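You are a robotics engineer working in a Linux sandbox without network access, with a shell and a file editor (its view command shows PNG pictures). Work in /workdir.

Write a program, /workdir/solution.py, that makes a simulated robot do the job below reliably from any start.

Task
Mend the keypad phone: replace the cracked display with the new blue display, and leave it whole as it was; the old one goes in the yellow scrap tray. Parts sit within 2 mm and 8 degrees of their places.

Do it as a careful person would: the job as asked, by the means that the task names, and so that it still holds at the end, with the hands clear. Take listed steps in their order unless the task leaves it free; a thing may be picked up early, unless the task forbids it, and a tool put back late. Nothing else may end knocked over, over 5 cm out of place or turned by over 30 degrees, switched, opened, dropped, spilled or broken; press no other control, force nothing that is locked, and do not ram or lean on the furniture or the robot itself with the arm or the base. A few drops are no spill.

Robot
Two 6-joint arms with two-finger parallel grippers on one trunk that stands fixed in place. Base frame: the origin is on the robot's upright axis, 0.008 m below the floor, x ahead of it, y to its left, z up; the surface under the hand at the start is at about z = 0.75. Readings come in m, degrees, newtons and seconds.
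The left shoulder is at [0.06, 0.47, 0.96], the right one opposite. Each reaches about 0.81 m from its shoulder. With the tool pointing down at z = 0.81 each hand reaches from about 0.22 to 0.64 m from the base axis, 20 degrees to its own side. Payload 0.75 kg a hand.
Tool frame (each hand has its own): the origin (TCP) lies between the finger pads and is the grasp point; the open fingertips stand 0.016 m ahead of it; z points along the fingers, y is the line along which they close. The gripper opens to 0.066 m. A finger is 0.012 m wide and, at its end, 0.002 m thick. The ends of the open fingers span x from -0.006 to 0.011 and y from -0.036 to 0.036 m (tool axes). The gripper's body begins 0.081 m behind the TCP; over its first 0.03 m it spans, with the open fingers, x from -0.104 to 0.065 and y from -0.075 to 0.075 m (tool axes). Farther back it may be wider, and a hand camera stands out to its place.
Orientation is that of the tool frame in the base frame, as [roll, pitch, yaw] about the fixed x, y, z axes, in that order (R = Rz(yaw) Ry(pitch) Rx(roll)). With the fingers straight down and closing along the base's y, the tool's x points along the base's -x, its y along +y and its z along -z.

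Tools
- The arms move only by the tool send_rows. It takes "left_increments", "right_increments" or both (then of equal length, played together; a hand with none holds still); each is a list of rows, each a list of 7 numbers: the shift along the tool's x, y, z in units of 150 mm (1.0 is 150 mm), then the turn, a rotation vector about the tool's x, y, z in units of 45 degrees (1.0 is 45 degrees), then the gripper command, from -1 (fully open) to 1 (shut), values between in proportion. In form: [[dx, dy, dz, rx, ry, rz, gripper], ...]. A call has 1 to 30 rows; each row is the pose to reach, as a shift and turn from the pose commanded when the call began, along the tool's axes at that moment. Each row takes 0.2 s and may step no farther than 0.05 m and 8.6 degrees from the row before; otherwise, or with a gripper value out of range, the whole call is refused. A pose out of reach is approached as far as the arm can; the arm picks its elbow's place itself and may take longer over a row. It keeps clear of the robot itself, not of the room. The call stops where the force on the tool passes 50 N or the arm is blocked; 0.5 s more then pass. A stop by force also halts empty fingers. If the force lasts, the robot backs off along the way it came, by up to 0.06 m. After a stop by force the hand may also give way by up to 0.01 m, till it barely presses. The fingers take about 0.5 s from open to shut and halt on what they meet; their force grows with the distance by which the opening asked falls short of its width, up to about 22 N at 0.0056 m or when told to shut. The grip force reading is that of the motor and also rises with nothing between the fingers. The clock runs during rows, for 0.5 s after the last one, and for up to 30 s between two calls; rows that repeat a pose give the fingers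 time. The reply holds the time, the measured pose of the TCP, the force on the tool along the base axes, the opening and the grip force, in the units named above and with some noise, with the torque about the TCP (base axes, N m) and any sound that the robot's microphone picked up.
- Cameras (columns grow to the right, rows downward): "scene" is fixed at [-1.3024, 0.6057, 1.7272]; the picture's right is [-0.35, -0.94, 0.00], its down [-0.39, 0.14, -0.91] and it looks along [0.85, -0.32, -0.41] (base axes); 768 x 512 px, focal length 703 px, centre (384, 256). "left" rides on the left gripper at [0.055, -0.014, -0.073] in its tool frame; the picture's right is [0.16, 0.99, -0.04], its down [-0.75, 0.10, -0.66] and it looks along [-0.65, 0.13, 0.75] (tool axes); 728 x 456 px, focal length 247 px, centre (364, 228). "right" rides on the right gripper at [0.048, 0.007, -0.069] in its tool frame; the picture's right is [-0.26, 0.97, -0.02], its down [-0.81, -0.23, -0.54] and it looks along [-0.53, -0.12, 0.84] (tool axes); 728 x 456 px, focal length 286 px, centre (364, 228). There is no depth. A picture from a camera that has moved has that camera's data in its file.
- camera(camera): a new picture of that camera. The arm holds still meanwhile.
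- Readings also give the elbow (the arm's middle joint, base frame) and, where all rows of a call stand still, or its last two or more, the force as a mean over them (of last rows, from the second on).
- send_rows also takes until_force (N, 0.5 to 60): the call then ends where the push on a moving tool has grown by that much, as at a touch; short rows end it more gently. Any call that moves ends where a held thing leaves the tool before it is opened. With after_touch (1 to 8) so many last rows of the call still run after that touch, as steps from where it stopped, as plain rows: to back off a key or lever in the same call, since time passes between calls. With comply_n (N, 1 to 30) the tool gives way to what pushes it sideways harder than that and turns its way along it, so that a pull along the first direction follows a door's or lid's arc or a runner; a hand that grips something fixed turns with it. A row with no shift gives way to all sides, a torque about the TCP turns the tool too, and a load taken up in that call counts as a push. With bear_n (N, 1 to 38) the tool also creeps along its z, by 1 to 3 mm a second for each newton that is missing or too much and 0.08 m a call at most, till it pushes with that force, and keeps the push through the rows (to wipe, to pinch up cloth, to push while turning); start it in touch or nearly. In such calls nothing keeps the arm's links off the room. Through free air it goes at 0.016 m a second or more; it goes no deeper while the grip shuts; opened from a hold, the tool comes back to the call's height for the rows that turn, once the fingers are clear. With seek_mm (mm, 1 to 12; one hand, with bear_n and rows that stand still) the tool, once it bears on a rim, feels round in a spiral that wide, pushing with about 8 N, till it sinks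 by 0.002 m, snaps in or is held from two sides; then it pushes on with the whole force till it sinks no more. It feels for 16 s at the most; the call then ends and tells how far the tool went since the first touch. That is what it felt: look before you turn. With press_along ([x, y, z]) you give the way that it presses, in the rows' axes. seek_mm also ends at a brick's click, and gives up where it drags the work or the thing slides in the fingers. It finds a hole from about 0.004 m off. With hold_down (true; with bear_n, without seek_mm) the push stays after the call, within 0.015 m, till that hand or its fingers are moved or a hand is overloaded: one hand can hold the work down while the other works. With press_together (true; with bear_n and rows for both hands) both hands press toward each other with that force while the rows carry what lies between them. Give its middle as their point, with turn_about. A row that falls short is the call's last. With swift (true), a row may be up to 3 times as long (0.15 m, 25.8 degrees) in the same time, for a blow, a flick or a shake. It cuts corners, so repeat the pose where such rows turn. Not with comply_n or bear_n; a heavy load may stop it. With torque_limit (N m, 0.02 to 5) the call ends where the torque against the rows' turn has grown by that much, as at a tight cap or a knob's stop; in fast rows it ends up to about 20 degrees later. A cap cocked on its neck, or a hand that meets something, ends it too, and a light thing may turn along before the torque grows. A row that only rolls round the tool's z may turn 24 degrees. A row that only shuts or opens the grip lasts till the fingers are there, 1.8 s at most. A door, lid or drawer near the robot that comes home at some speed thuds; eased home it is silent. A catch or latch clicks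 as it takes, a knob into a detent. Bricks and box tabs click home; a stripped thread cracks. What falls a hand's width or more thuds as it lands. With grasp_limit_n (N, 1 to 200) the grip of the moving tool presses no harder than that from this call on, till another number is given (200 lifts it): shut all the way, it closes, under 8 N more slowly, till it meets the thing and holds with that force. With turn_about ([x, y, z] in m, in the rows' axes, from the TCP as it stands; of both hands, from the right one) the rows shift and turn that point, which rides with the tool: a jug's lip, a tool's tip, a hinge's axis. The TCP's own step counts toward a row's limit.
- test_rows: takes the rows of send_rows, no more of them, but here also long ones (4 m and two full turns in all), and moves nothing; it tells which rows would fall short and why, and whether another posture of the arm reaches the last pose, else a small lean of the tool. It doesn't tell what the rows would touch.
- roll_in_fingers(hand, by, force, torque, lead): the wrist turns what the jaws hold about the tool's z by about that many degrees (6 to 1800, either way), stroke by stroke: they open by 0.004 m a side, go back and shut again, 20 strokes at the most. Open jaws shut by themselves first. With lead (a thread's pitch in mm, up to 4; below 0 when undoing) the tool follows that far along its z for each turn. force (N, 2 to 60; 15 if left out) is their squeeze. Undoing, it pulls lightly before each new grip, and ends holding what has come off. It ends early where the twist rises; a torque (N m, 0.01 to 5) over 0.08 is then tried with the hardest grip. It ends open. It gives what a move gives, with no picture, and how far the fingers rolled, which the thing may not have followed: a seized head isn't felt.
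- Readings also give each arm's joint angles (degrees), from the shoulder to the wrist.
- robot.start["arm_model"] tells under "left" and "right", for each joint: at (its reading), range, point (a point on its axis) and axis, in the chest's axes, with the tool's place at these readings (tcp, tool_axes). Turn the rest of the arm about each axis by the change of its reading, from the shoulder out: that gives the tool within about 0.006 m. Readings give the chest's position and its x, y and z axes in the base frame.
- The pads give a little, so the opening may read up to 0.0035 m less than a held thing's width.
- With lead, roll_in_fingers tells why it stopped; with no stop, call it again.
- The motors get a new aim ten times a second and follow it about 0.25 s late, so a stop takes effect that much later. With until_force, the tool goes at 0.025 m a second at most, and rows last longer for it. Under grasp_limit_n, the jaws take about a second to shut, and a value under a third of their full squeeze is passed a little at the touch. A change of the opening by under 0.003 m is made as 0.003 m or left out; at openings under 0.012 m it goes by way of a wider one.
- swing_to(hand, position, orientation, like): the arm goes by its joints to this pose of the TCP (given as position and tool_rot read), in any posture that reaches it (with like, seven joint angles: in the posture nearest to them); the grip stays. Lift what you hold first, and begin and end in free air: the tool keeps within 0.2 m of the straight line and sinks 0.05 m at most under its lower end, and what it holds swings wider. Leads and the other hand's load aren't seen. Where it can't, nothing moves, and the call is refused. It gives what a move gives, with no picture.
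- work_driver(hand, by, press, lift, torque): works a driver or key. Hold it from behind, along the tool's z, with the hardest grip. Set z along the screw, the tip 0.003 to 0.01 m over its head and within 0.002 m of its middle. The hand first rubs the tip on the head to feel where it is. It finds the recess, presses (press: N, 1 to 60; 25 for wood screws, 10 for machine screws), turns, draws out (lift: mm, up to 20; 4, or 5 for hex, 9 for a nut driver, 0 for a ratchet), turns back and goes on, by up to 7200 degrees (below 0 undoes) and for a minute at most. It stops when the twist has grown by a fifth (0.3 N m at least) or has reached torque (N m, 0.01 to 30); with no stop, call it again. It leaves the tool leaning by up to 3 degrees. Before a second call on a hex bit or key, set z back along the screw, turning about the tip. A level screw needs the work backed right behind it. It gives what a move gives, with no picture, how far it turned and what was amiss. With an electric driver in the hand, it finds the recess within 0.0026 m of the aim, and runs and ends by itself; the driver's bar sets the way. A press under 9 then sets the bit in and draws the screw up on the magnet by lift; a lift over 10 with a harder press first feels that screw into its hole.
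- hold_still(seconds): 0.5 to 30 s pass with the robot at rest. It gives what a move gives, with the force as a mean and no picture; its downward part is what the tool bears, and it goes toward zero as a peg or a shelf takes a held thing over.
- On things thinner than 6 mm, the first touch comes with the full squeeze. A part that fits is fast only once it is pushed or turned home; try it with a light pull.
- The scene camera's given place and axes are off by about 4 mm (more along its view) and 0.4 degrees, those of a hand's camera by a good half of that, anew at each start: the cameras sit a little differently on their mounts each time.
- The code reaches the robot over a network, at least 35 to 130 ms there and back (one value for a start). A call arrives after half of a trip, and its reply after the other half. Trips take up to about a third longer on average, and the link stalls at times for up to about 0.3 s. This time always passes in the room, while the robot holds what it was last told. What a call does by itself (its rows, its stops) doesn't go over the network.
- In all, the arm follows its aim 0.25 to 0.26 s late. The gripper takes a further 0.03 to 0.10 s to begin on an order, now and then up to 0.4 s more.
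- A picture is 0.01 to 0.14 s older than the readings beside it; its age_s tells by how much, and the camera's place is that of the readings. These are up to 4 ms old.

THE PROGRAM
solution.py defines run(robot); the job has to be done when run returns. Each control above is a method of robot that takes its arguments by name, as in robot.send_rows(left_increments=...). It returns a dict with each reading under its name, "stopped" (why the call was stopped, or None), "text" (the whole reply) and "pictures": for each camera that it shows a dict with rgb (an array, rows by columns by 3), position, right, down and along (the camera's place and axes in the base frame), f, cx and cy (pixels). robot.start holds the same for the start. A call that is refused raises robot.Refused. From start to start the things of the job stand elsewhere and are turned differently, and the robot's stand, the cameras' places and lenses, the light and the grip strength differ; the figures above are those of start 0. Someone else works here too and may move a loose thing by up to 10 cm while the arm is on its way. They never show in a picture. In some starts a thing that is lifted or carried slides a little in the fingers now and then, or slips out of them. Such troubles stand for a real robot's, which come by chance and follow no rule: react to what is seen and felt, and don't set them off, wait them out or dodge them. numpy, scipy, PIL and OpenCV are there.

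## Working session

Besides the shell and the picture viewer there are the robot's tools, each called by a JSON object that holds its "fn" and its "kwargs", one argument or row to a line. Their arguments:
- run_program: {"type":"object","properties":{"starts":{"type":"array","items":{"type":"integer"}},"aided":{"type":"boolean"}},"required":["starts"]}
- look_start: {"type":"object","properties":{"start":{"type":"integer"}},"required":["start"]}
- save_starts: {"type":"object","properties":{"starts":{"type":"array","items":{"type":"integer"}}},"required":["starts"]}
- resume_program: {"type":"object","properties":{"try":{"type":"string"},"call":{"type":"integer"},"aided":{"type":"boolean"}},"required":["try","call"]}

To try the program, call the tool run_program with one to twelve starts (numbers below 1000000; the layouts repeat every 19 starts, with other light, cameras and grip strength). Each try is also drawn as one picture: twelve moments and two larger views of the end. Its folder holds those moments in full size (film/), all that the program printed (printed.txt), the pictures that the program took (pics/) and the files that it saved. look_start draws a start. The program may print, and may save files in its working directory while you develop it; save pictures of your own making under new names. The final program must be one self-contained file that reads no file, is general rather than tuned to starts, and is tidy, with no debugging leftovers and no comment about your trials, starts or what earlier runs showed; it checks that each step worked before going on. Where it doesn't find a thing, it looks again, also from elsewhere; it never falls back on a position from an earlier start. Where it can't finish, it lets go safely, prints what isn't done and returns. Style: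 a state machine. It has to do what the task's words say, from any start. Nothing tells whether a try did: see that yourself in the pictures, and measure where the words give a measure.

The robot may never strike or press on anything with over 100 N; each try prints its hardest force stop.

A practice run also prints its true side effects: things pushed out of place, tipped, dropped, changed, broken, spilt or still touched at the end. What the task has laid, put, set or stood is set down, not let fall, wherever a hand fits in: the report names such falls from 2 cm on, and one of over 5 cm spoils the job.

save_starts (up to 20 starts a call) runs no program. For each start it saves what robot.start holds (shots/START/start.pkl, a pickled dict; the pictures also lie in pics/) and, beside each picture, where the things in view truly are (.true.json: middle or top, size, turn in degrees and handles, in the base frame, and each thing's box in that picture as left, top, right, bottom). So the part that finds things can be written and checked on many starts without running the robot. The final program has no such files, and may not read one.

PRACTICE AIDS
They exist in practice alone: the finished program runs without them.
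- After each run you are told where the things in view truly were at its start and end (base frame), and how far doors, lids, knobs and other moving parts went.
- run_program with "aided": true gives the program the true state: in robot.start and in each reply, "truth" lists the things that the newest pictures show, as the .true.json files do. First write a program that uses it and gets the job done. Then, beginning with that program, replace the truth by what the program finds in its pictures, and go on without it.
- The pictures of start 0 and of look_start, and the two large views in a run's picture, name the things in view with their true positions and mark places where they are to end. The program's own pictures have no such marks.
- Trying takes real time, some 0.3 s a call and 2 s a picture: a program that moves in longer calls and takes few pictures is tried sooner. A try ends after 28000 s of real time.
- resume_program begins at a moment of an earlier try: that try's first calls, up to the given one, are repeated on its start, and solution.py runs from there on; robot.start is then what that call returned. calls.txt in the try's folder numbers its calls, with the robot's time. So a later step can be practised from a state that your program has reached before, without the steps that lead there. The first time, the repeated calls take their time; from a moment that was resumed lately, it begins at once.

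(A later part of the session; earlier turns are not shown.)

```bash
cd /workdir; cat src/e_arm.py
```

```text
# ---------------------------------------------------------------- an arm

JOINTS = [0, 1, 3, 4, 5, 6]
FULL_OPENING = 0.066
TIP = shift(3.0 * MM, 0, 15.1 * MM)          # the hand's frame: between the very ends of the fingers
DOWN = spin(y=np.pi)
GRIPPER_CORNERS = np.array([(-107, 0, -110), (62, 0, -110), (35, 75, -110), (35, -75, -110)]) * MM
TRUNK_FRONT, TRUNK_TOP = 0.175, 0.84
# Calibration: joint offsets, sag under gravity, and the camera's error on its mount.
CALIBRATION_SPREAD = np.array([2 * DEG] * 6 + [1 * DEG] * 3 + [3 * MM] * 3 + [0.3 * DEG] * 3)
# A joint comes to rest about DROOP off its aim, and short of it by PLAY in the direction it was going.
DROOP = np.radians([0, 0.7, -0.2, 0, 0.1, 0])
PLAY = np.radians([0.13, 0.8, 0.25, 0.22, 0.2, 0.2])
STIFFNESS = np.array([150, 300, 250, 100, 200, 10])     # N m per radian
# Turns per metre of rise for the joints that an upright move would leave idle within their play.
IDLE_TURNS = np.radians([16, 0, -40, 0, 0, 24])
RUN_UP = 14 * MM
STEP = 2 * MM


def gripper_balls(opening):
    """The middles and radii of balls that hold the gripper and its camera, all but the fingertips."""
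    fingers = [(x, side * (opening / MM / 2 + y), z, radius)
               for x, y, z, radius in ((-3, 10, -45, 15), (-6, 20, -88, 26)) for side in (1, -1)]
    body = [(50, 0, -92, 24), (-80, 0, -115, 32), (0, 25, -125, 42), (0, -25, -125, 42), (0, 0, -190, 40)]
    balls = np.array(fingers + body) * MM
    return balls[:, :3], balls[:, 3]


class Arm:
    """Kinematics, calibration and basic moves. Poses are those of the fingertips, as they truly are."""

    def __init__(self, robot, name, sounds):
        self.robot, self.name, self.sounds = robot, name, sounds
        start = robot.start
        model = start["arm_model"][name]
        chest = pose(square_axes(start["chest axes"]), start["chest position"])
        axes = np.array(model["axis"])[JOINTS] @ chest[:3, :3].T
        self.axes = axes / norm(axes, axis=1, keepdims=True)
        self.pivots = carried(chest, np.array(model["point"])[JOINTS])
        self.limits = np.radians(model["range"])[JOINTS]
        self.zero = np.radians(model["at"])[JOINTS]
        self.rest = chest @ pose(square_axes(model["tool_axes"]), model["tcp"]) @ TIP
        self.wrist = carried(inv(self.rest), self.pivots[4:5])
        self.length = norm(self.pivots[2] - self.pivots[1]) + norm(self.pivots[4] - self.pivots[2])
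        self.calibration, self.base = np.zeros(15), np.eye(4)
        self.joints = self.zero
        self.read(start)
        self.aim, self.grip, self.droop = self.joints, -1.0, DROOP
        self.goal = self.foot = self.rise = self.give = None
        self.mount = inv(self.forward(self.joints)) @ camera_frame(start["pictures"][name])

    # Kinematics

    def forward(self, joints):
        turns = rotation((joints - self.zero)[..., None] * self.axes)
        links = pose(turns, self.pivots - np.einsum("...ij,...j->...i", turns, self.pivots))
        hand = self.rest
        for joint in range(5, -1, -1):
            hand = links[..., joint, :, :] @ hand
        return hand

    def jacobian(self, joints):
        hands = self.forward(joints + 1e-5 * np.eye(7, 6))
        turns = Rotation.from_matrix(hands[:6, :3, :3] @ hands[6, :3, :3].T).as_rotvec()
        return np.hstack([origin_of(hands[:6]) - origin_of(hands[6]), turns]).T * 1e5

    def solve(self, hand, joints):
        for _ in range(30):
            error = gap(self.forward(joints), hand)
            if np.abs(error).max() < 1e-6:
                break
            slope = self.jacobian(joints)
            step = np.linalg.solve(slope.T @ slope + 1e-4 * np.eye(6), slope.T @ error)
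            joints = joints + step * min(1, 0.25 / (np.abs(step[:5]).max() + 1e-9))
        return np.append(joints[:5], wrapped(joints[5]))

    def sag(self, joints, calibration):
        levers = np.sin(np.cumsum(joints[..., [1, 2, 4]], -1))
        moments = levers @ [[0.7, 0, 0], [0.5, 1, 0], [0.1, 0.2, 1]]
        return calibration[:6] + (moments * calibration[6:9]) @ np.eye(6)[[1, 2, 4]]

    def hand_at(self, joints):
        return self.base @ self.forward(joints + self.sag(joints, self.calibration))

    def joints_for(self, hand, near=None):
        near = self.joints if near is None else near
        true = self.solve(inv(self.base) @ hand, near)
        return true - self.sag(true - self.sag(true, self.calibration), self.calibration)

    def eye_in_hand(self, calibration=None):
        calibration = self.calibration if calibration is None else calibration
        return nudged(self.mount, calibration[..., 9:])

    @property
    def hand(self):
        return self.hand_at(self.joints)

    @property
    def shoulder(self):
        return carried(self.base, self.pivots)[1]

    def spare_reach(self, hand):
        return self.length - norm(carried(hand, self.wrist)[..., 0, :] - self.shoulder, axis=-1)

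    def strain(self, hands):
        """How awkward each of these poses is for fine work; infinite where it can't be done."""
        outward = (origin_of(hands) - self.shoulder)[..., :2]
        twist = np.abs(wrapped(np.arctan2(-hands[..., 1, 0], -hands[..., 0, 0])
                               - np.arctan2(outward[..., 1], outward[..., 0])))
        spare = self.spare_reach(hands)
        clear = carried(hands, GRIPPER_CORNERS)[..., 0].min(-1) > TRUNK_FRONT + 15 * MM
        return np.where(clear & (spare > 20 * MM) & (twist < 163 * DEG),
                        (40 * MM / np.maximum(spare, MM)) ** 2 + (1 + hands[..., 0, 0]), np.inf)

    def way_beside(self, other, point):
        """Poses that bring the shut fingertips in from the side and down on a point under the other hand."""
        angles = list(itertools.product(range(-90, 91, 10), range(-65, -39, 5), range(-90, 91, 10)))
        ends = pose(Rotation.from_euler("ZYZ", angles, degrees=True).as_matrix(), point) @ DOWN
        stops = np.array([(0, 130, 25), (0, 85, 20), (0, 40, 18), (0, 0, 15), (0, 0, 0)]) * MM
        ways = pose(origin=stops * [1, np.sign(self.shoulder[1]), 1]) @ ends[:, None]
        (mine, radii), (theirs, their_radii) = gripper_balls(0), gripper_balls(other.opening)
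        mine, theirs = carried(ways, mine), carried(other.hand, theirs)
        room = (np.min([(norm(mine[..., None, :] - theirs, axis=-1) - their_radii).min(-1),
                        np.maximum(mine[..., 0] - TRUNK_FRONT, mine[..., 2] - TRUNK_TOP),
                        mine[..., 2] - point[2] + 10 * MM], axis=0) - radii).min((1, 2))
        room = np.minimum(room, self.spare_reach(ends) - 15 * MM)
        for least_room, most_roll in ((4 * MM, 115 * DEG), (-8 * MM, 150 * DEG)):
            for index in np.argsort(-room)[:np.sum(room > least_room)]:
                joints = self.joints_for(ends[index])
                free = np.abs(joints - self.limits.mean(1)) < np.diff(self.limits)[:, 0] / 2 - 4 * DEG
                if free.all() and abs(joints[3]) < most_roll and joints[4] > 25 * DEG:
                    print('    brace', angles[index], room[index] / MM, joints / DEG)  #DEV
                    return ways[index]
        raise Setback(f"there is no room for the {self.name} hand beside the other")

    # Talking to the robot

    def read(self, reply):
        name = self.name
        axes = Rotation.from_euler("xyz", reply[name + "_tool_rot"], degrees=True).as_matrix()
        self.joints = self.solve(pose(axes, reply[name + "_position"]) @ TIP,
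                                 np.radians(reply[name + "_joint angles"])[JOINTS])
        self.force = np.array(reply[name + "_contact_force"])
        self.opening = reply[name + "_grip_width"]

    def listen(self, reply):
        self.sounds += re.findall("snap|pop", str(reply.get("heard")))

    def look(self):
        reply = self.robot.camera(camera=self.name)
        self.listen(reply)
        return View(self, reply["pictures"][self.name])

    def send(self, hands, aim):
        """Run through these poses, one a row; the last belongs to the joint angles aim."""
        last = self.forward(self.aim)
        for chunk in np.array_split(np.array(hands), (len(hands) + 21) // 22):
            steps = TIP @ inv(last) @ chunk @ inv(TIP)
            turns = Rotation.from_matrix(steps[:, :3, :3]).as_rotvec() / (45 * DEG)
            rows = np.c_[origin_of(steps) / 0.15, turns, np.full(len(steps), self.grip)]
            reply = self.robot.send_rows(**{self.name + "_increments": rows.tolist()})
            self.read(reply)
            self.listen(reply)
            if reply["stopped"] or "out of reach" in reply["text"]:
                self.aim = self.joints
                raise Setback(f"the {self.name} arm was stopped: {reply['stopped'] or 'out of reach'}")
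            last = chunk[-1]
        self.aim = aim

    # Moves

    def steer(self, *aims):
        """Run through these joint aims, one a row; a long way to the first is cut into several."""
        way = gap(self.forward(self.aim), self.forward(aims[0]))
        lead_in = np.linspace(self.aim, aims[0], int(max(norm(way[:3]) / 0.04, norm(way[3:]) / (7 * DEG))) + 2)
        self.send(self.forward(np.vstack([lead_in[1:-1], aims])), aims[-1])

    def glide(self, aim, pace):
        """Go straight to new joint aims, pace metres a row, turning the wrist the way its limits allow."""
        ends = origin_of(self.forward(np.array([self.aim, aim])))
        axes = self.forward(np.linspace(self.aim, aim, 21))[:, :3, :3]
        turn = 20 * Rotation.from_matrix(axes[1:] @ np.swapaxes(axes[:-1], 1, 2)).magnitude().max()
        count = int(max(norm(ends[1] - ends[0]) / pace, turn / (7 * DEG))) + 2
        hands = pose(self.forward(np.linspace(self.aim, aim, count))[:, :3, :3], np.linspace(*ends, count))
        self.send(list(hands[1:]) + [hands[-1]], aim)

    def go(self, hand, pace=0.03):
        """Go to a pose, to within a few mm."""
        if self.spare_reach(hand) < 5 * MM:
            raise Setback(f"the {self.name} arm can't reach there")
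        goal = self.joints_for(hand)
        aim = goal - self.droop + np.clip(goal - self.joints, -PLAY, PLAY)
        self.glide(np.clip(aim, self.limits[:, 0] + DEG, self.limits[:, 1] - DEG), pace)

    def set_fingers(self, opening):
        self.grip = float(np.clip(1 - 2 * opening / FULL_OPENING, -1, 1))
        self.steer(*[self.aim] * 4)

    # Fine moves, along the upright line through a goal

    def aim_at(self, goal):
        self.goal, self.foot = goal, self.joints_for(goal)
        slope = self.jacobian(self.foot)
        self.give = slope[2] / STIFFNESS
        if tilt_of(goal @ DOWN) < 35 * DEG:
            self.rise = IDLE_TURNS.copy()
            self.rise[[1, 3, 4]] = np.linalg.solve(slope[:3, [1, 3, 4]], [0, 0, 1] - slope[:3] @ IDLE_TURNS)
        else:
            self.rise = np.linalg.solve(slope, np.eye(6)[2])

    @property
    def height(self):
        return self.hand[2, 3] - self.goal[2, 3]

    @property
    def off_line(self):
        return norm(gap(self.hand, self.goal)[:2])

    def on_line(self, height, way):
        """The aim that brings the hand to this height, going up (way 1) or down (way -1)."""
        return self.foot + height * self.rise - self.droop + way * PLAY * np.sign(self.rise)

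    def settle(self, height, tolerance, tries=6):
        """Come down to this height, the same way each time, and learn the droop until the line is met."""
        for attempt in range(tries):
            if self.off_line > 5 * MM or abs(self.height - height) > RUN_UP:
                self.glide(self.on_line(height + RUN_UP, 1), 0.02)
            self.steer(*[self.on_line(height + share * RUN_UP, 1) for share in (0.3, 0.7, 1)],
                       *[self.on_line(height + share * RUN_UP, -1) for share in np.linspace(1, 0, 8)])
            error = self.joints - self.foot - height * self.rise
            self.droop = self.droop + np.clip(error, -DEG, DEG) * (0.7 if self.off_line > 1.5 * MM else 0.3)
            dbg('settle', self, height)  #DEV
            if self.off_line < tolerance * (1 + attempt / tries) and abs(self.height - height) < 2 * MM:
                break

    def creep(self, height, force):
        """Go to this height in short steps, leaning straight on what is in the way with up to this force."""
        way, effort = np.sign(height - self.height), 0.0
        while way * (height - self.height) > 0.6 * MM and effort < force + 5:
            start = self.height
            step = min(way * (height - start) / 2, STEP)
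            self.steer(self.on_line(start + way * step, way) + way * effort * self.give)
            dbg('creep %.1f' % effort, self, start + way * step)  #DEV
            if way * (self.height - start) > 0.25 * MM:
                effort *= 0.8
            elif -way * self.force[2] < force:
                effort += 0.6 + min(effort / 2, 2.5)
            else:
                break

    def ease(self):
        """Take the push off the hand where it stands."""
        self.steer(self.joints - self.droop - 0.5 * PLAY * np.sign(self.rise))

    def vantage(self, point, distance, yaw, lean=0.0, roll=0.0):
        """A pose that shows the point between the fingertips; it leans back as far as reach demands."""
        eye = origin_of(self.eye_in_hand())
        ahead = eye + ([6 * MM, 0, 0] - eye) * (1 - distance / eye[2])
        hand = spin(z=yaw) @ spin(x=roll) @ spin(y=-lean) @ DOWN @ shift(*-ahead)
        axis = np.cross(point - self.shoulder, [0, 0, 1])
        for tilt in np.arange(0, 45, 2) * DEG:
            leaning = pose(rotation(axis / norm(axis) * tilt), point) @ hand
            if self.spare_reach(leaning) > 25 * MM:
                break
        return leaning

    # Calibration

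    def finger_edges(self, views):
        """The open fingers' outline, which stands out in the mean of several views."""
        mean = copy.copy(views[0])
        mean.rgb = np.mean([view.rgb for view in views], axis=0)
        mean.log, mean.clear = np.log(mean.rgb + 12), np.ones_like(mean.clear)
        shape = finger_shape(mean.opening)
        offsets = np.array(list(itertools.product(range(-6, 7), range(-6, 7), range(-14, 15, 2)))) * MM
        frames = mean.eye @ pose(origin=offsets) @ inv(mean.eye) @ mean.hand
        guess = frames[mean.likeness(shape, frames, 2.0).argmax()]
        sighting = mean.fit(shape, guess, (3 * MM, 3 * MM, 0.4 * DEG, 0.4 * DEG), (3, 2, 2))
        if not sighting:
            raise Setback(f"the {self.name} camera doesn't show its fingers clearly")
        return mean.edges(shape, sighting.frame, 2)[0]

    def calibrate(self, views, frames, shape):
        """Adjust joints and camera until all views agree on one level shape. Gives its pose and growth."""
        edges = [view.edges(shape, frame, 2)[0] for view, frame in zip(views, frames)]
        fingers = self.finger_edges(views)
        joints = np.array([view.joints for view in views])
        start = levelled(inv(self.base) @ frames[-1])

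        def unpack(values):
            calibration, step, growth, wobble = np.split(values, [15, 19, 21])
            frame = nudged(start, np.r_[step[:3], 0, 0, step[3]])
            return calibration, frame, 1 + growth[[0, 0, 1]], wobble.reshape(-1, 6)

        def misses(values):
            calibration, frame, growth, wobble = unpack(values)
            eye = self.eye_in_hand(calibration)
            eyes = inv(frame) @ self.forward(joints + self.sag(joints, calibration) + wobble) @ eye
            return np.concatenate([e.misses(at, growth) for e, at in zip(edges, eyes)] + [fingers.misses(eye)])

        spread = np.r_[CALIBRATION_SPREAD, [0.1] * 6, [0.06 * DEG] * joints.size]
        values = np.r_[self.calibration, np.zeros(len(spread) - 15)]
        for width in (200, 1):
            values = robust_fit(misses, values, spread, width, 3)
        if np.median(np.abs(misses(values))) > 0.6:
            raise Setback(f"the views of the {self.name} camera don't agree")
        self.calibration, frame, growth, _ = unpack(values)
        self.residual = np.median(np.abs(misses(values)))  #DEV
        self.base = np.eye(4)
        for view in views:
            view.refresh()
        return frame, growth
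```

```bash
cd /workdir; sed -n 1,290p src/g_job.py
```

```text
# ---------------------------------------------------------------- the job

# Expected errors of a guessed pose: across, in height, in tilt and in yaw.
ROUGH = (15 * MM, 20 * MM, 3 * DEG, 10 * DEG)
LYING = (6 * MM, 6 * MM, 0.7 * DEG, 8 * DEG)
LOOSE = (4 * MM, 4 * MM, 6 * DEG, 5 * DEG)
CLOSE = (2 * MM, 2 * MM, 0.5 * DEG, 1 * DEG)
# Views of the closed phone for calibration: distance, yaw, lean and roll.
FAR_VIEWS = [(0.14, 0, 0, 0), (0.12, 40, 5, 0), (0.12, -40, 5, 0)]
NEAR_VIEWS = [(0.06, -60, 0, 0), (0.06, 0, 0, 14), (0.07, 0, 20, 0), (0.06, 0, 0, -14), (0.06, 60, 0, 0)]
CARRY_HEIGHT = 44 * MM
TOUCH, HOLD, PUSH, PULL, PRESS = 5, 14, 22, 28, 38      # newtons
MOST_SETBACKS, MOST_STEPS = 8, 400


class Place(enum.Enum):
    TABLE = "on the table"
    TRAY = "in the scrap tray"
    PHONE = "in the phone"


State = enum.Enum("State", "FIND_PHONE CALIBRATE SURVEY PLAN GRIP PULL BRACE LIFT PARK SCRAP INSERT PRESS "
                           "CHECK NEXT RECOVER SEARCH GIVE_UP FINISH END")


class Job:
    """The state machine: each state is the method of its name, and gives the next state."""

    def __init__(self, robot):
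        self.robot, self.sounds = robot, []
        self.arms = [Arm(robot, name, self.sounds) for name in ("left", "right")]
        self.high = min(arm.hand[2, 3] for arm in self.arms)
        self.set_scale(np.array([0.97, 0.97, 0.88]))
        self.main = self.helper = self.arm = self.phone = self.table = self.tray = self.board = None
        self.grasp = self.width = self.then = None
        self.pulling, self.setbacks, self.bad_widths, self.heard_before = False, 0, [], 0

    def set_scale(self, scale):
        self.scale = scale
        self.cover, self.keypad, self.clamp, self.old, self.new = self.parts = make_parts(scale)
        self.closed = HOLDER.scaled(scale) + self.cover.seated + self.keypad.seated
        self.todo = [(self.cover, Place.TABLE), (self.keypad, Place.TABLE), (self.clamp, Place.TABLE),
                     (self.old, Place.TRAY), (self.new, Place.PHONE), (self.clamp, Place.PHONE),
                     (self.keypad, Place.PHONE), (self.cover, Place.PHONE)]

    @property
    def part(self):
        return self.todo[0][0]

    @property
    def place(self):
        return self.todo[0][1]

    def run(self):
        state = State.FIND_PHONE
        state = vars(self).pop('resumed', state)  #DEV
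        for step in itertools.count():
            if state is State.END:
                return
            if step == MOST_STEPS:
                state = State.GIVE_UP
            dbg_state(self, state)  #DEV
            try:
                state = getattr(self, state.name.lower())()
            except (Setback, self.robot.Refused) as trouble:
                print(f"Setback: {trouble}")
                state = self.after_setback(state)

    def after_setback(self, state):
        self.setbacks += 1
        if state in (State.GIVE_UP, State.FINISH):
            return State.FINISH if state is State.GIVE_UP else State.END
        if self.setbacks > MOST_SETBACKS:
            return State.GIVE_UP
        if self.board is None:
            return State.FIND_PHONE if self.table is None else State.SURVEY
        return State.RECOVER

    # Getting about

    def withdraw(self, arm):
        aside = shift(0.30, 0.75 * arm.shoulder[1], self.high) @ DOWN
        if norm(gap(arm.hand, aside)[:3]) > 0.03:
            arm.go(shift(z=np.clip(self.high - 0.2 - arm.hand[2, 3], 0.03, 0.08)) @ arm.hand)
            arm.go(aside, pace=0.04)

    def use(self, arm):
        self.arm = arm
        self.withdraw(self.arms[arm is self.arms[0]])

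    def travel(self, goal, above=20 * MM):
        """Go low over the things to a point above the goal."""
        arm, level = self.arm, self.table.height + CARRY_HEIGHT
        if arm.hand[2, 3] < level - 3 * MM:
            arm.go(shift(z=level - arm.hand[2, 3]) @ arm.hand, pace=0.008)
        arm.go(shift(z=max(level - goal[2, 3], above)) @ goal, pace=0.02)
        arm.aim_at(goal)

    # Finding things

    def sight_phone(self, view, heights, near, radius):
        return view.search(self.closed, (RED, origin_of(self.cover.seat), 20 * MM), heights, near, radius, ROUGH)

    def first_views(self):
        for arm in self.arms:
            yield arm.look()
        for x, y in ((0.24, 0.05), (0.24, 0.16), (0.34, 0.05)):
            for arm in self.arms:
                self.use(arm)
                arm.go(shift(x, np.sign(arm.shoulder[1]) * y, self.high) @ DOWN)
                yield arm.look()

    def find_phone(self):
        for view in self.first_views():
            sighting = self.sight_phone(view, self.high - np.arange(0.14, 0.40, 0.02), np.array([0.4, 0]), 0.35)
            if sighting:
                self.phone = levelled(sighting.frame)
                self.main, self.helper = sorted(self.arms, key=lambda arm: norm(arm.shoulder - origin_of(self.phone)))
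                return State.CALIBRATE
        raise Setback("the phone is not to be seen")

    def study_phone(self, arm):
        """Calibrate an arm on the closed phone, whose size is measured on the way. Gives the phone's pose."""
        self.use(arm)
        phone, views, frames = self.phone, [], []
        heading = np.arctan2(*(origin_of(phone) - arm.shoulder)[1::-1])
        for plan in (FAR_VIEWS, NEAR_VIEWS):
            for distance, yaw, lean, roll in plan:
                arm.go(arm.vantage(origin_of(phone), distance, heading / 3 + yaw * DEG, lean * DEG, roll * DEG))
                view = arm.look()
                sighting = view.fit(self.closed, phone, ROUGH) or self.sight_phone(
                    view, phone[2, 3] + np.arange(-0.04, 0.06, 0.012), origin_of(phone), 0.1)
                if sighting:
                    views.append(view)
                    frames.append(sighting.frame)
                    phone = levelled(sighting.frame)
            if len(views) < len(plan) - 1:
                raise Setback(f"the {arm.name} camera lost sight of the phone")
            for _ in range(2):
                phone, growth = arm.calibrate(views, frames, self.closed)
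                self.set_scale(self.scale * growth)
                frames = [view.fit(self.closed, phone, CLOSE).frame for view in views]
        print('   ', arm.name, 'res %.2f' % arm.residual, len(views), 'scale', self.scale * 100, 'phone', origin_of(phone) / MM)  #DEV
        return phone

    def calibrate(self):
        self.phone = seen_by_helper = self.study_phone(self.helper)
        self.phone = self.study_phone(self.main)
        self.helper.base = self.phone @ inv(seen_by_helper)
        self.table = Table(self.phone[2, 3] + TABLE_LEVEL * self.scale[2])
        for part in self.parts:
            part.frame = self.phone @ part.seat
        return State.SURVEY

    def mistaken(self, view, part, sighting):
        """Whether something else has been taken for a display: the new one's glass is plain and blue."""
        streaks, blue = view.glass(sighting.frame)
        if part in (self.old, self.new): print('      glass %.2f %.2f match %.2f' % (streaks, blue, sighting.matched), part.name)  #DEV
        return part is (self.old if streaks < 0.13 and blue > 0.1 else self.new)

    def spot(self, view, part, near, radius):
        """Look for a part that lies on the table or on something low."""
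        heights = self.table.height + part.size[2] + np.array([0, 10, 20, 30]) * MM
        for _ in range(2):
            sighting = view.search(part.shape, part.key, heights, near, radius, LYING)
            if not (sighting and self.mistaken(view, part, sighting)):
                return sighting
            view.mask(part.corners(sighting.frame))
        return None

    def overviews(self, arm):
        """Views of an arm's side of the table, from other places after each setback."""
        self.use(arm)
        if arm.grip > -1:
            arm.set_fingers(FULL_OPENING)
        x, first, height = [(0.29, 0.02, 0.22), (0.33, 0.05, 0.17), (0.27, -0.02, 0.25)][self.setbacks // 2 % 3]
        for y in first + np.array([0, 0.16, 0.32]):
            arm.go(shift(x, np.sign(arm.shoulder[1]) * y, self.table.height + height) @ spin(y=10 * DEG) @ DOWN)
            yield arm.look()

    def look_for(self, part):
        """Map the table anew, and find the part and the tray on it."""
        views = [view for arm in sorted(self.arms, key=lambda arm: arm is not self.arm) for view in self.overviews(arm)]
        self.table.forget()
        for view in views:
            self.table.note_bare(view)
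            self.table.note_yellow(view)
        tray = self.table.tray()
        self.tray = self.tray if tray is None else tray
        dbg_map(self)  #DEV
        if self.tray is None:
            raise Setback("the scrap tray is not to be seen")
        found = list(filter(None, (self.spot(view, part, origin_of(view.hand), 0.32) for view in views)))
        if not found:
            raise Setback(f"the {part.name} is not to be seen")
        part.frame = levelled(max(found, key=lambda sighting: sighting.matched * sighting.in_view).frame)

    def survey(self):
        self.look_for(self.new)
        self.board = self.new.frame
        return State.PLAN

    def search(self):
        self.look_for(self.part)
        return State.PLAN

    def sight_part(self, view):
        """Find the part where it lies under the hand. Tells whether it is about where it was thought to be."""
        part = self.part
        sighting = view.fit(part.shape, part.frame, LOOSE)
        if not sighting or sighting.matched < 0.7:
            sighting = self.spot(view, part, origin_of(part.frame), 0.14) or sighting
            sighting = view.fit(part.shape, sighting.frame, LOOSE)
        dbg_fit('take', part.frame, sighting)  #DEV
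        if not sighting:
            raise Setback(f"the {part.name} is not where it was")
        frame = sighting.frame if tilt_of(sighting.frame) > 4 * DEG else levelled(sighting.frame)
        moved, part.frame = gap(part.frame, frame), frame
        return norm(moved[:3]) < 15 * MM and norm(moved[3:]) < 10 * DEG

    def sight_held(self):
        """Measure how the part sits in the fingers. Gives the view."""
        self.expect_held()
        part, view = self.part, self.arm.look()
        guesses = (view.hand @ shift(x * MM) @ spin(y=turn * DEG) @ inv(self.grasp)
                   for turn in (0, 12, -12) for x in (0, 5, -5))
        held = max((view.fit(part.shape, guess, LOOSE) for guess in guesses), key=lambda sighting: sighting.matched)
        dbg_fit('held', view.hand @ inv(self.grasp), held)  #DEV
        if held:
            self.grasp = inv(held.frame) @ view.hand
        part.frame = view.hand @ inv(self.grasp)
        return view

    def sight_body(self, view, guess):
        """The pose of the phone's body, by what shows of it beside the part."""
        beside = {self.cover: self.keypad.seated, self.keypad: self.clamp.seated}
        body = view.fit(beside.get(self.part, KEYPAD_POCKET.scaled(self.scale)), guess, CLOSE, (6, 4, 3, 2, 2))
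        dbg_fit('body', guess, body)  #DEV
        return body.frame if body.in_view > 0.15 and body.matched > 0.7 else guess

    def off_seat(self, body):
        """The part's pose as seen from its seat in the body."""
        return inv(body @ self.part.seat) @ self.part.frame

    def at_seat(self):
        return norm(origin_of(self.off_seat(self.phone))) < 6 * MM

    # Choosing

    def tray_pose(self, arm, grasp):
        """The best pose for the cracked display in the tray, and its cost."""
        yaws = np.arange(0, 360, 15) * DEG
        frames = self.tray @ shift(z=self.old.size[2]) @ pose(rotation(yaws[:, None] * [0, 0, 1]))
        across = (inv(self.tray) @ frames @ grasp)[:, 1, 1] ** 2
        costs = arm.strain(frames @ grasp) + 1.5 * across
        return frames[costs.argmin()], costs.min()

    def plan(self):
        """Choose arm and grasp; where none serves for the whole way, the part goes by way of the table."""
        part, options = self.part, []
        turns = range(4) if part in (self.old, self.new) else (0, 2)
        for arm, quarters, lean in itertools.product([self.main] if self.at_seat() else self.arms,
                                                     turns, range(-24, 25, 4)):
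            grasp, width = part.grasp(quarters, lean * DEG), part.size[1 - quarters % 2]
            cost = arm.strain(part.frame @ grasp) + (lean / 10) ** 2 + (quarters > 0) + 9 * self.bad_widths.count(width)
            options.append((cost + 12, arm, grasp, width, State.PARK))
            if self.place is Place.TRAY:
                options.append((cost + self.tray_pose(arm, grasp)[1], arm, grasp, width, State.SCRAP))
            if self.place is Place.PHONE and arm is self.main and quarters == 0:
                options.append((cost + arm.strain(self.phone @ part.seat @ grasp), arm, grasp, width, State.INSERT))
        cost, arm, self.grasp, self.width, self.then = min(options, key=lambda option: option[0])
        if np.isinf(cost):
            raise Setback(f"the {part.name} is out of reach")
        print('   ', arm.name, 'cost %.1f' % cost, 'yaw %.0f' % (yaw_of(self.grasp @ DOWN) / DEG), 'lean %.0f' % (180 - tilt_of(self.grasp) / DEG), self.then)  #DEV
        self.use(arm)
        return State.GRIP

    def free_spot(self):
        """A pose for the part on the bare table, within reach of the arm that needs it next."""
        part, table = self.part, self.table
        taken = table.under(self.phone, HOLDER_SIZE * self.scale) | table.under(self.board, 2 * self.new.size)
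        taken |= np.roll(~table.bare & (table.points[..., 0] > self.phone[0, 3] + 0.08), -9, axis=0)
        for other in self.parts:
            if other is not part:
                taken |= table.under(other.frame, other.size)
        taker = self.main
        if self.place is Place.TRAY:
            taker = min(self.arms, key=lambda arm: norm(arm.shoulder - origin_of(self.tray)))
        for margin in (16 * MM, 6 * MM, 0):
            room = part.size + 14 * MM + margin + 24 * MM * np.abs(self.grasp[:3, 1])
```

```bash
cd /workdir; sed -n 290,541p src/g_job.py
```

```text
            room = part.size + 14 * MM + margin + 24 * MM * np.abs(self.grasp[:3, 1])
            frames = table.spots(room, taken) @ shift(z=part.size[2])
            way = origin_of(frames) - origin_of(self.phone)
            costs = (self.arm.strain(frames @ self.grasp) + 8 * norm(way, axis=1)
                     + np.minimum(*(taker.strain(frames @ part.grasp(0, lean * DEG)) + lean / 10 for lean in (0, 12))))
            if self.place is Place.TABLE:
                costs += 3 * np.isfinite(self.helper.strain(frames @ part.grasp(0, 20 * DEG)))
            if np.isfinite(costs).any() and costs.min() < (np.inf if margin == 0 else 7):
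                print('    spot', origin_of(frames[costs.argmin()]) / MM, 'yaw %.0f cost %.1f margin %.0f' % (yaw_of(frames[costs.argmin()]) / DEG, costs.min(), margin / MM))  #DEV
                return frames[costs.argmin()]
        raise Setback(f"there is no room for the {part.name} on the table")

    # Taking a part

    def holding(self):
        return self.arm.grip > 0.99 and self.arm.opening > 15 * MM

    def expect_held(self):
        if not self.holding():
            raise Setback(f"the {self.part.name} slipped out of the fingers")

    def grip(self):
        arm, part = self.arm, self.part
        self.travel(part.frame @ self.grasp, above=35 * MM)
        arm.set_fingers(self.width + 14 * MM)
        for clearance in (7 * MM, 3 * MM):
            if not self.sight_part(arm.look()):
                return State.PLAN
            arm.aim_at(part.frame @ self.grasp)
            if arm.off_line > 0.8 * MM or arm.height > part.depth + RUN_UP:
                arm.settle(part.depth + clearance, 0.8 * MM)
        if self.at_seat(): print('    was', fmt(gap(np.eye(4), self.off_seat(self.sight_body(LASTVIEW, self.phone)))))  #DEV
        arm.creep(0, TOUCH)
        if arm.height < 1.2 * MM:
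            arm.set_fingers(0)
        print('    width %.1f for %.1f' % (arm.opening / MM, self.width / MM), fmt(gap(arm.goal, arm.hand)))  #DEV
        if abs(arm.opening - self.width) > 4 * MM:
            arm.set_fingers(self.width + 14 * MM)
            self.bad_widths.append(self.width)
            raise Setback(f"the fingers didn't get hold of the {part.name}")
        self.grasp = inv(part.frame) @ arm.hand
        self.pulling = part.clicks and self.at_seat()
        arm.aim_at(arm.hand)
        return State.PULL if self.pulling else State.LIFT

    def pull(self):
        """Pull a part out of its catch. If the phone's body comes along, push it back into its holder."""
        arm = self.arm
        if arm.height < 4 * MM:
            arm.creep(4.5 * MM, PULL)
        body = self.sight_body(self.sight_held(), shift(z=arm.height / 3) @ self.phone)
        print('    apart', fmt(gap(np.eye(4), self.off_seat(body))), 'height %.1f' % (arm.height / MM)); truths('body')  #DEV
        if self.off_seat(body)[2, 3] > 2 * MM:
            self.pulling = False
            return State.LIFT
        came_along = body[2, 3] - self.phone[2, 3] > arm.height / 2
        if not came_along or self.setbacks > MOST_SETBACKS:
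            raise Setback(f"the {self.part.name} doesn't come off")
        self.setbacks += 1
        arm.creep(-3 * MM, PUSH)
        arm.ease()
        return State.BRACE

    def brace(self):
        """Pull again while the other hand holds the phone down at its lower end."""
        helper = self.helper
        level = self.keypad.seat[2, 3] if self.part is self.cover else 0
        *way, goal = helper.way_beside(self.main, origin_of(self.phone @ shift(-44 * MM * self.scale[0], 0, level)))
        helper.set_fingers(0)
        passed = []
        try:
            for hand in [shift(z=0.06) @ way[0]] + way:
                helper.go(hand, pace=0.01 if passed else 0.03)
                passed.append(hand)
            helper.aim_at(goal)
            helper.creep(-10 * MM, HOLD)
            print('    helper', fmt(gap(helper.goal, helper.hand)), helper.force); helper.look(); self.main.look()  #DEV
            self.main.creep(3 * MM, PULL)
            helper.creep(helper.height + 4 * MM, TOUCH)
        finally:
            for hand in reversed(passed):
                helper.go(hand, pace=0.01)
            self.withdraw(helper)
        return State.PULL

    def lift(self):
        arm = self.arm
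        if arm.height < self.part.size[2]:
            arm.creep(self.part.size[2], HOLD)
        self.expect_held()
        if arm.height < 3 * MM:
            self.release()
            raise Setback(f"the {self.part.name} is stuck")
        return self.then

    # Putting a part down

    def release(self):
        arm = self.arm
        self.part.frame = levelled(arm.hand @ inv(self.grasp))
        arm.ease()
        arm.set_fingers(arm.opening + 8 * MM)
        arm.steer(*[arm.on_line(arm.height + rise * MM, 1) for rise in (2, 6, 10, 14)])

    def set_down(self, frame):
        arm = self.arm
        arm.aim_at(frame @ self.grasp)
        arm.settle(8 * MM, 2.5 * MM)
        arm.creep(-8 * MM, TOUCH)
        self.expect_held()
        print('    touch', fmt(gap(arm.goal, arm.hand)), arm.force)  #DEV
        if arm.height > 4 * MM:
            self.table.bare &= ~self.table.under(frame, self.part.size)
            raise Setback(f"something is in the way of the {self.part.name}")
        self.release()

    def park(self):
        frame = self.free_spot()
        self.travel(frame @ self.grasp)
        self.sight_held()
        self.set_down(frame)
        return State.NEXT if self.place is Place.TABLE else State.PLAN

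    def scrap(self):
        arm, part = self.arm, self.part
        for _ in range(4):
            self.travel(self.tray_pose(arm, self.grasp)[0] @ self.grasp, above=40 * MM)
            view = self.sight_held()
            view.mask(part.corners(part.frame))
            self.table.note_yellow(view)
            tray = self.table.tray()
            if tray is None:
                self.park()
                return State.SEARCH
            moved, self.tray = norm(gap(self.tray, tray)[:3]), tray
            dbg_map(self)  #DEV
            frame, cost = self.tray_pose(arm, self.grasp)
            if np.isinf(cost):
                return State.PARK
            if moved < 12 * MM:
                break
        self.set_down(frame)
        view = arm.look()
        self.sight_part(view)
        seen, colours = view.colours(carried(part.frame, Outline(0, 0, 0, 62, 50, 8, GOLD).points))
        print('    yellow %.2f' % is_yellow(*colours)[seen].mean()); truths('cracked', 'scrap tray')  #DEV
        if is_yellow(*colours)[seen].sum() < 0.6 * seen.sum():
            raise Setback(f"the {part.name} doesn't lie in the tray")
        return State.NEXT

    def insert(self):
        """Lower the part onto its seat, again and again until it sinks in."""
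        arm, part = self.arm, self.part
        self.travel(self.phone @ part.seat @ self.grasp)
        self.heard_before = len(self.sounds)
        for attempt in range(9):
            if attempt % 3 == 0:
                arm.settle(part.size[2] + 6 * MM, 1.5 * MM)
                view = self.sight_held()
                view.mask(part.corners(part.frame))
                if part is not self.cover:
                    self.phone = self.sight_body(view, self.phone)
                goal = self.phone @ part.seat @ self.grasp
                if arm.spare_reach(goal) < 10 * MM or (part.seat @ self.grasp)[2, 3] < -0.3 * MM:
                    return State.PARK
                arm.aim_at(goal)
            arm.settle(part.rim + 2.5 * MM, 0.5 * MM)
            arm.creep(-2 * MM, TOUCH)
            print('    peck', fmt(gap(arm.goal, arm.hand)), arm.force, self.sounds[self.heard_before:])  #DEV
            if arm.height < (1.6 if part.clicks else 0.6) * MM:
                break
        if part.clicks and not self.clicked():
            arm.creep(-2 * MM, PUSH)
            print('    push', fmt(gap(arm.goal, arm.hand)), arm.force, self.sounds[self.heard_before:])  #DEV
        self.expect_held()
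        self.release()
        return State.CHECK

    def clicked(self):
        return self.sounds[self.heard_before:][-1:] == ["snap"]

    def press(self):
        """Press the part home with the fingertips on its two side rails."""
        arm, part = self.arm, self.part
        hand = part.frame @ pose(self.grasp[:3, :3])
        arm.aim_at(hand)
        arm.set_fingers(part.size[1] - 7 * MM)
        arm.settle(4 * MM, 0.6 * MM)
        arm.creep(-4 * MM, PRESS)
        print('    press', fmt(gap(arm.goal, arm.hand)), arm.force, arm.opening, self.sounds[self.heard_before:])  #DEV
        arm.ease()
        arm.go(shift(z=15 * MM) @ hand, pace=0.005)
        if not self.clicked():
            raise Setback(f"the {part.name} doesn't click home")
        return State.NEXT

    def check(self):
        """See that the part sits in its seat, and that no catch has been left open."""
        arm, part = self.arm, self.part
        arm.set_fingers(FULL_OPENING)
        view = arm.look()
        self.phone = self.sight_body(view, self.phone)
        sighting = view.fit(part.shape, self.phone @ part.seat, LOOSE)
        dbg_fit('check', self.phone @ part.seat, sighting); truths('body', part.name[-6:] if part is not self.new else 'new')  #DEV
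        if not sighting:
            raise Setback(f"the {part.name} is not in its seat")
        part.frame = sighting.frame
        off = part.corners(self.off_seat(self.phone)) - part.corners(np.eye(4))
        print('    off', np.abs(off[:, :2]).max() / MM, off[:, 2].max() / MM)  #DEV
        if not self.clicked() and (np.abs(off[:, :2]).max() > 2 * MM or off[:, 2].max() > (3 if part.clicks else 1.3) * MM):
            raise Setback(f"the {part.name} sits askew")
        open_catches = sum(later.clicks for later, place in self.todo[1:] if place is Place.PHONE)
        if part.clicks and (not self.clicked() or self.sounds.count("pop") - self.sounds.count("snap") > open_catches):
            return State.PRESS
        return State.NEXT

    def next(self):
        self.todo.pop(0)
        self.setbacks, self.bad_widths = 0, []
        return State.PLAN if self.todo else State.FINISH

    # When something has gone wrong, and the end

    def let_go(self):
        """Lower what the hand holds until it rests, and open the fingers."""
        self.arm.aim_at(self.arm.hand)
        self.arm.creep(self.table.height - self.arm.hand[2, 3], TOUCH)
        self.release()
        self.pulling = False

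    def recover(self):
        if self.pulling:
            self.let_go()
        self.arm.go(shift(z=15 * MM) @ self.arm.hand, pace=0.005)
        if self.holding():
            return State.PARK
        return State.SEARCH if self.arm.grip > 0.99 or self.setbacks % 2 == 0 else State.PLAN

    def give_up(self):
        print("Not done: " + "; ".join(f"{part.name} {place.value}" for part, place in self.todo))
        if self.arm is not None and self.holding():
            self.let_go()
        return State.FINISH

    def finish(self):
        for arm in self.arms:
            self.withdraw(arm)
        return State.END


def run(robot):
    Job(robot).run()
```

```bash
cd /workdir; cat dev/show.sh dev/hook.py; cat dev/build.sh; cat dev/x6.py dev/x0.py
```

```text
#!/bin/bash
grep -v '^        \.\|NEXT\|PLAN\| take \|cost\|LIFT\| body \[.*view' /workdir/runs/$1/dev.txt | cut -c1-${2:-130}

# ======== DEV ONLY ========
import pickle, traceback, time
np.set_printoptions(precision=2, suppress=True, linewidth=200)
import builtins
DEVLOG=open('dev.txt','w')
def print(*a,**k):
    builtins.print(*a,file=DEVLOG,flush=True)
    if a and str(a[0]).startswith(('Setback','Not done','calls')): builtins.print(*a)
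class Rec:
    def __init__(s,r): s.r=r; s.start=r.start; s.Refused=r.Refused; s.calls=[('start',{},s.slim(r.start))]; s.T={}; s.fits=[]; s.note(r.start); s.t0=time.time()
    def slim(s,rep): return {k:({c:{a:b for a,b in p.items() if a!='rgb'} for c,p in v.items()} if k=='pictures' else v) for k,v in rep.items()}
    def note(s,rep):
        if rep.get('pictures'):
            for t in rep.get('truth') or []: s.T[t['name']]=t
    def __getattr__(s,n):
        def f(**kw):
            rep=getattr(s.r,n)(**kw); s.calls.append((n,kw,s.slim(rep))); s.note(rep)
            if rep.get('heard') or rep.get('stopped'): print('      #%d'%(len(s.calls)-1),'heard',rep.get('heard'),'stopped',rep.get('stopped'),[s.calls[-2][2].get(k[:-11]+'_contact_force') for k in kw if 'incr' in k])
            return rep
        return f
def fmt(g): return '['+' '.join(f'{x:.1f}' for x in g[:3]/MM)+' | '+' '.join(f'{x:.1f}' for x in g[3:]/DEG)+']'
def truths(*names):
    for n,t in REC.T.items():
        if any(k in n for k in names): print('      truth',n,t['centre'],t['yaw'],t['tilt'],t['foot_top_z'])
def dbg(t,a,h): print('        .',len(REC.calls)-1,t,'%.1f'%(h/MM),fmt(gap(a.goal,a.hand)),a.force)
def dbg_fit(t,g,s): print('    #%d'%(len(REC.calls)-1),t,fmt(gap(np.eye(4),inv(g)@s.frame)),'view %.2f match %.2f'%(s.in_view,s.matched)); [f for f in REC.fits if f['frame'] is s.frame][-1]['use']=t
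def enc(J,v):
    if isinstance(v,Arm): return ('@arm',v.name)
    if isinstance(v,Part): return ('@part',J.parts.index(v))
    if isinstance(v,enum.Enum): return ('@enum',type(v).__name__,v.name)
    if isinstance(v,Table): return ('@table',v.height,np.packbits(v.bare),v.yellow.astype(np.int8))
    if isinstance(v,(list,tuple)): return type(v)(enc(J,x) for x in v)
    return v
def snapshot(J,s):
    return dict(state=s.name,job={k:enc(J,v) for k,v in vars(J).items() if k not in('robot','closed')},parts=[{k:v for k,v in vars(p).items() if k in('frame','tries')} for p in J.parts],
        arms={a.name:{k:copy.deepcopy(v) for k,v in vars(a).items() if k!='robot'} for a in J.arms})
def restore(blob):
    import zlib,base64
    start,call,S=pickle.loads(zlib.decompress(base64.b64decode(blob))); REC.start=start; REC.calls=[('start',{},start)]+[('skipped',{},{})]*call
    J=Job(REC); J.set_scale(S['job']['scale']); arms={a.name:a for a in J.arms}; parts=J.parts
    def dec(v):
        if isinstance(v,tuple) and v and isinstance(v[0],str):
            if v[0]=='@arm': return arms[v[1]]
            if v[0]=='@part': return parts[v[1]]
            if v[0]=='@enum': return globals()[v[1]][v[2]]
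            if v[0]=='@table': t=Table(v[1]); t.bare=np.unpackbits(v[2])[:t.bare.size].reshape(t.bare.shape)>0; t.yellow=v[3]*1.0; return t
        return type(v)(dec(x) for x in v) if isinstance(v,(list,tuple)) else v
    vars(J).update({k:dec(v) for k,v in S['job'].items()})
    for p,d in zip(parts,S['parts']): vars(p).update(d)
    for n,d in S['arms'].items(): vars(arms[n]).update(d)
    for a in J.arms: a.sounds=J.sounds
    J.resumed=State[S['state']]
    return J,State[S['state']]
def dbg_state(J,s):
    print('#%d'%(len(REC.calls)-1),s.name,J.todo[0][0].name if J.todo else ''); REC.extra.setdefault('snaps',{}).setdefault(len(REC.calls)-1,snapshot(J,s))
    if STOP and STOP(J,s): raise KeyboardInterrupt
STOP=None
def dbg_map(J):
    REC.extra.setdefault('maps',[]).append((J.table.bare.copy(),J.table.yellow.astype(np.int8)))
    if J.tray is not None: print('    tray',origin_of(J.tray)/MM,round(yaw_of(J.tray)/DEG))
_vi=View.__init__; _vf=View.fit
def vi(s,arm,p):
    global LASTVIEW
    _vi(s,arm,p); s.call=len(REC.calls)-1; LASTVIEW=s
def vf(s,shape,guess,spread,*a):
    r=_vf(s,shape,guess,spread,*a); REC.fits.append(dict(call=s.call,arm=s.arm.name,cal=s.arm.calibration,base=s.arm.base,opening=s.opening,joints=s.joints,shape=[np.float32(f) for f in shape.fields()],guess=guess,spread=spread,frame=r.frame,in_view=r.in_view,matched=r.matched,tag=getattr(shape,'tag',''))); return r
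View.__init__=vi; View.fit=vf
def run(robot):
    global REC
    REC=Rec(robot); REC.extra={}
    try: main(REC)
    except KeyboardInterrupt: pass
    except Exception: traceback.print_exc(file=__import__('sys').stdout)
    print('calls',len(REC.calls),'pictures',sum(c[0]=='camera' for c in REC.calls),'real s',round(time.time()-REC.t0))
    pickle.dump(dict(calls=REC.calls,fits=REC.fits,**REC.extra),open('log.pkl','wb'))
#!/bin/bash
# build.sh            -> final solution.py (lines marked #DEV dropped); build.sh x0 -> dev build with dev/hook.py + dev/x0.py
cd /workdir
if [ -z "$1" ]; then cat src/[a-z]_*.py | grep -v '#DEV' > solution.py; else cat src/[a-z]_*.py dev/hook.py dev/$1.py > solution.py; fi
python -m py_compile solution.py && wc -l solution.py
_g=Job.grip
def g(J):
    s=_g(J); return State.BRACE if s is State.PULL else s
Job.grip=g
def main(robot): Job(robot).run()
def main(robot):
    Job(robot).run()
```

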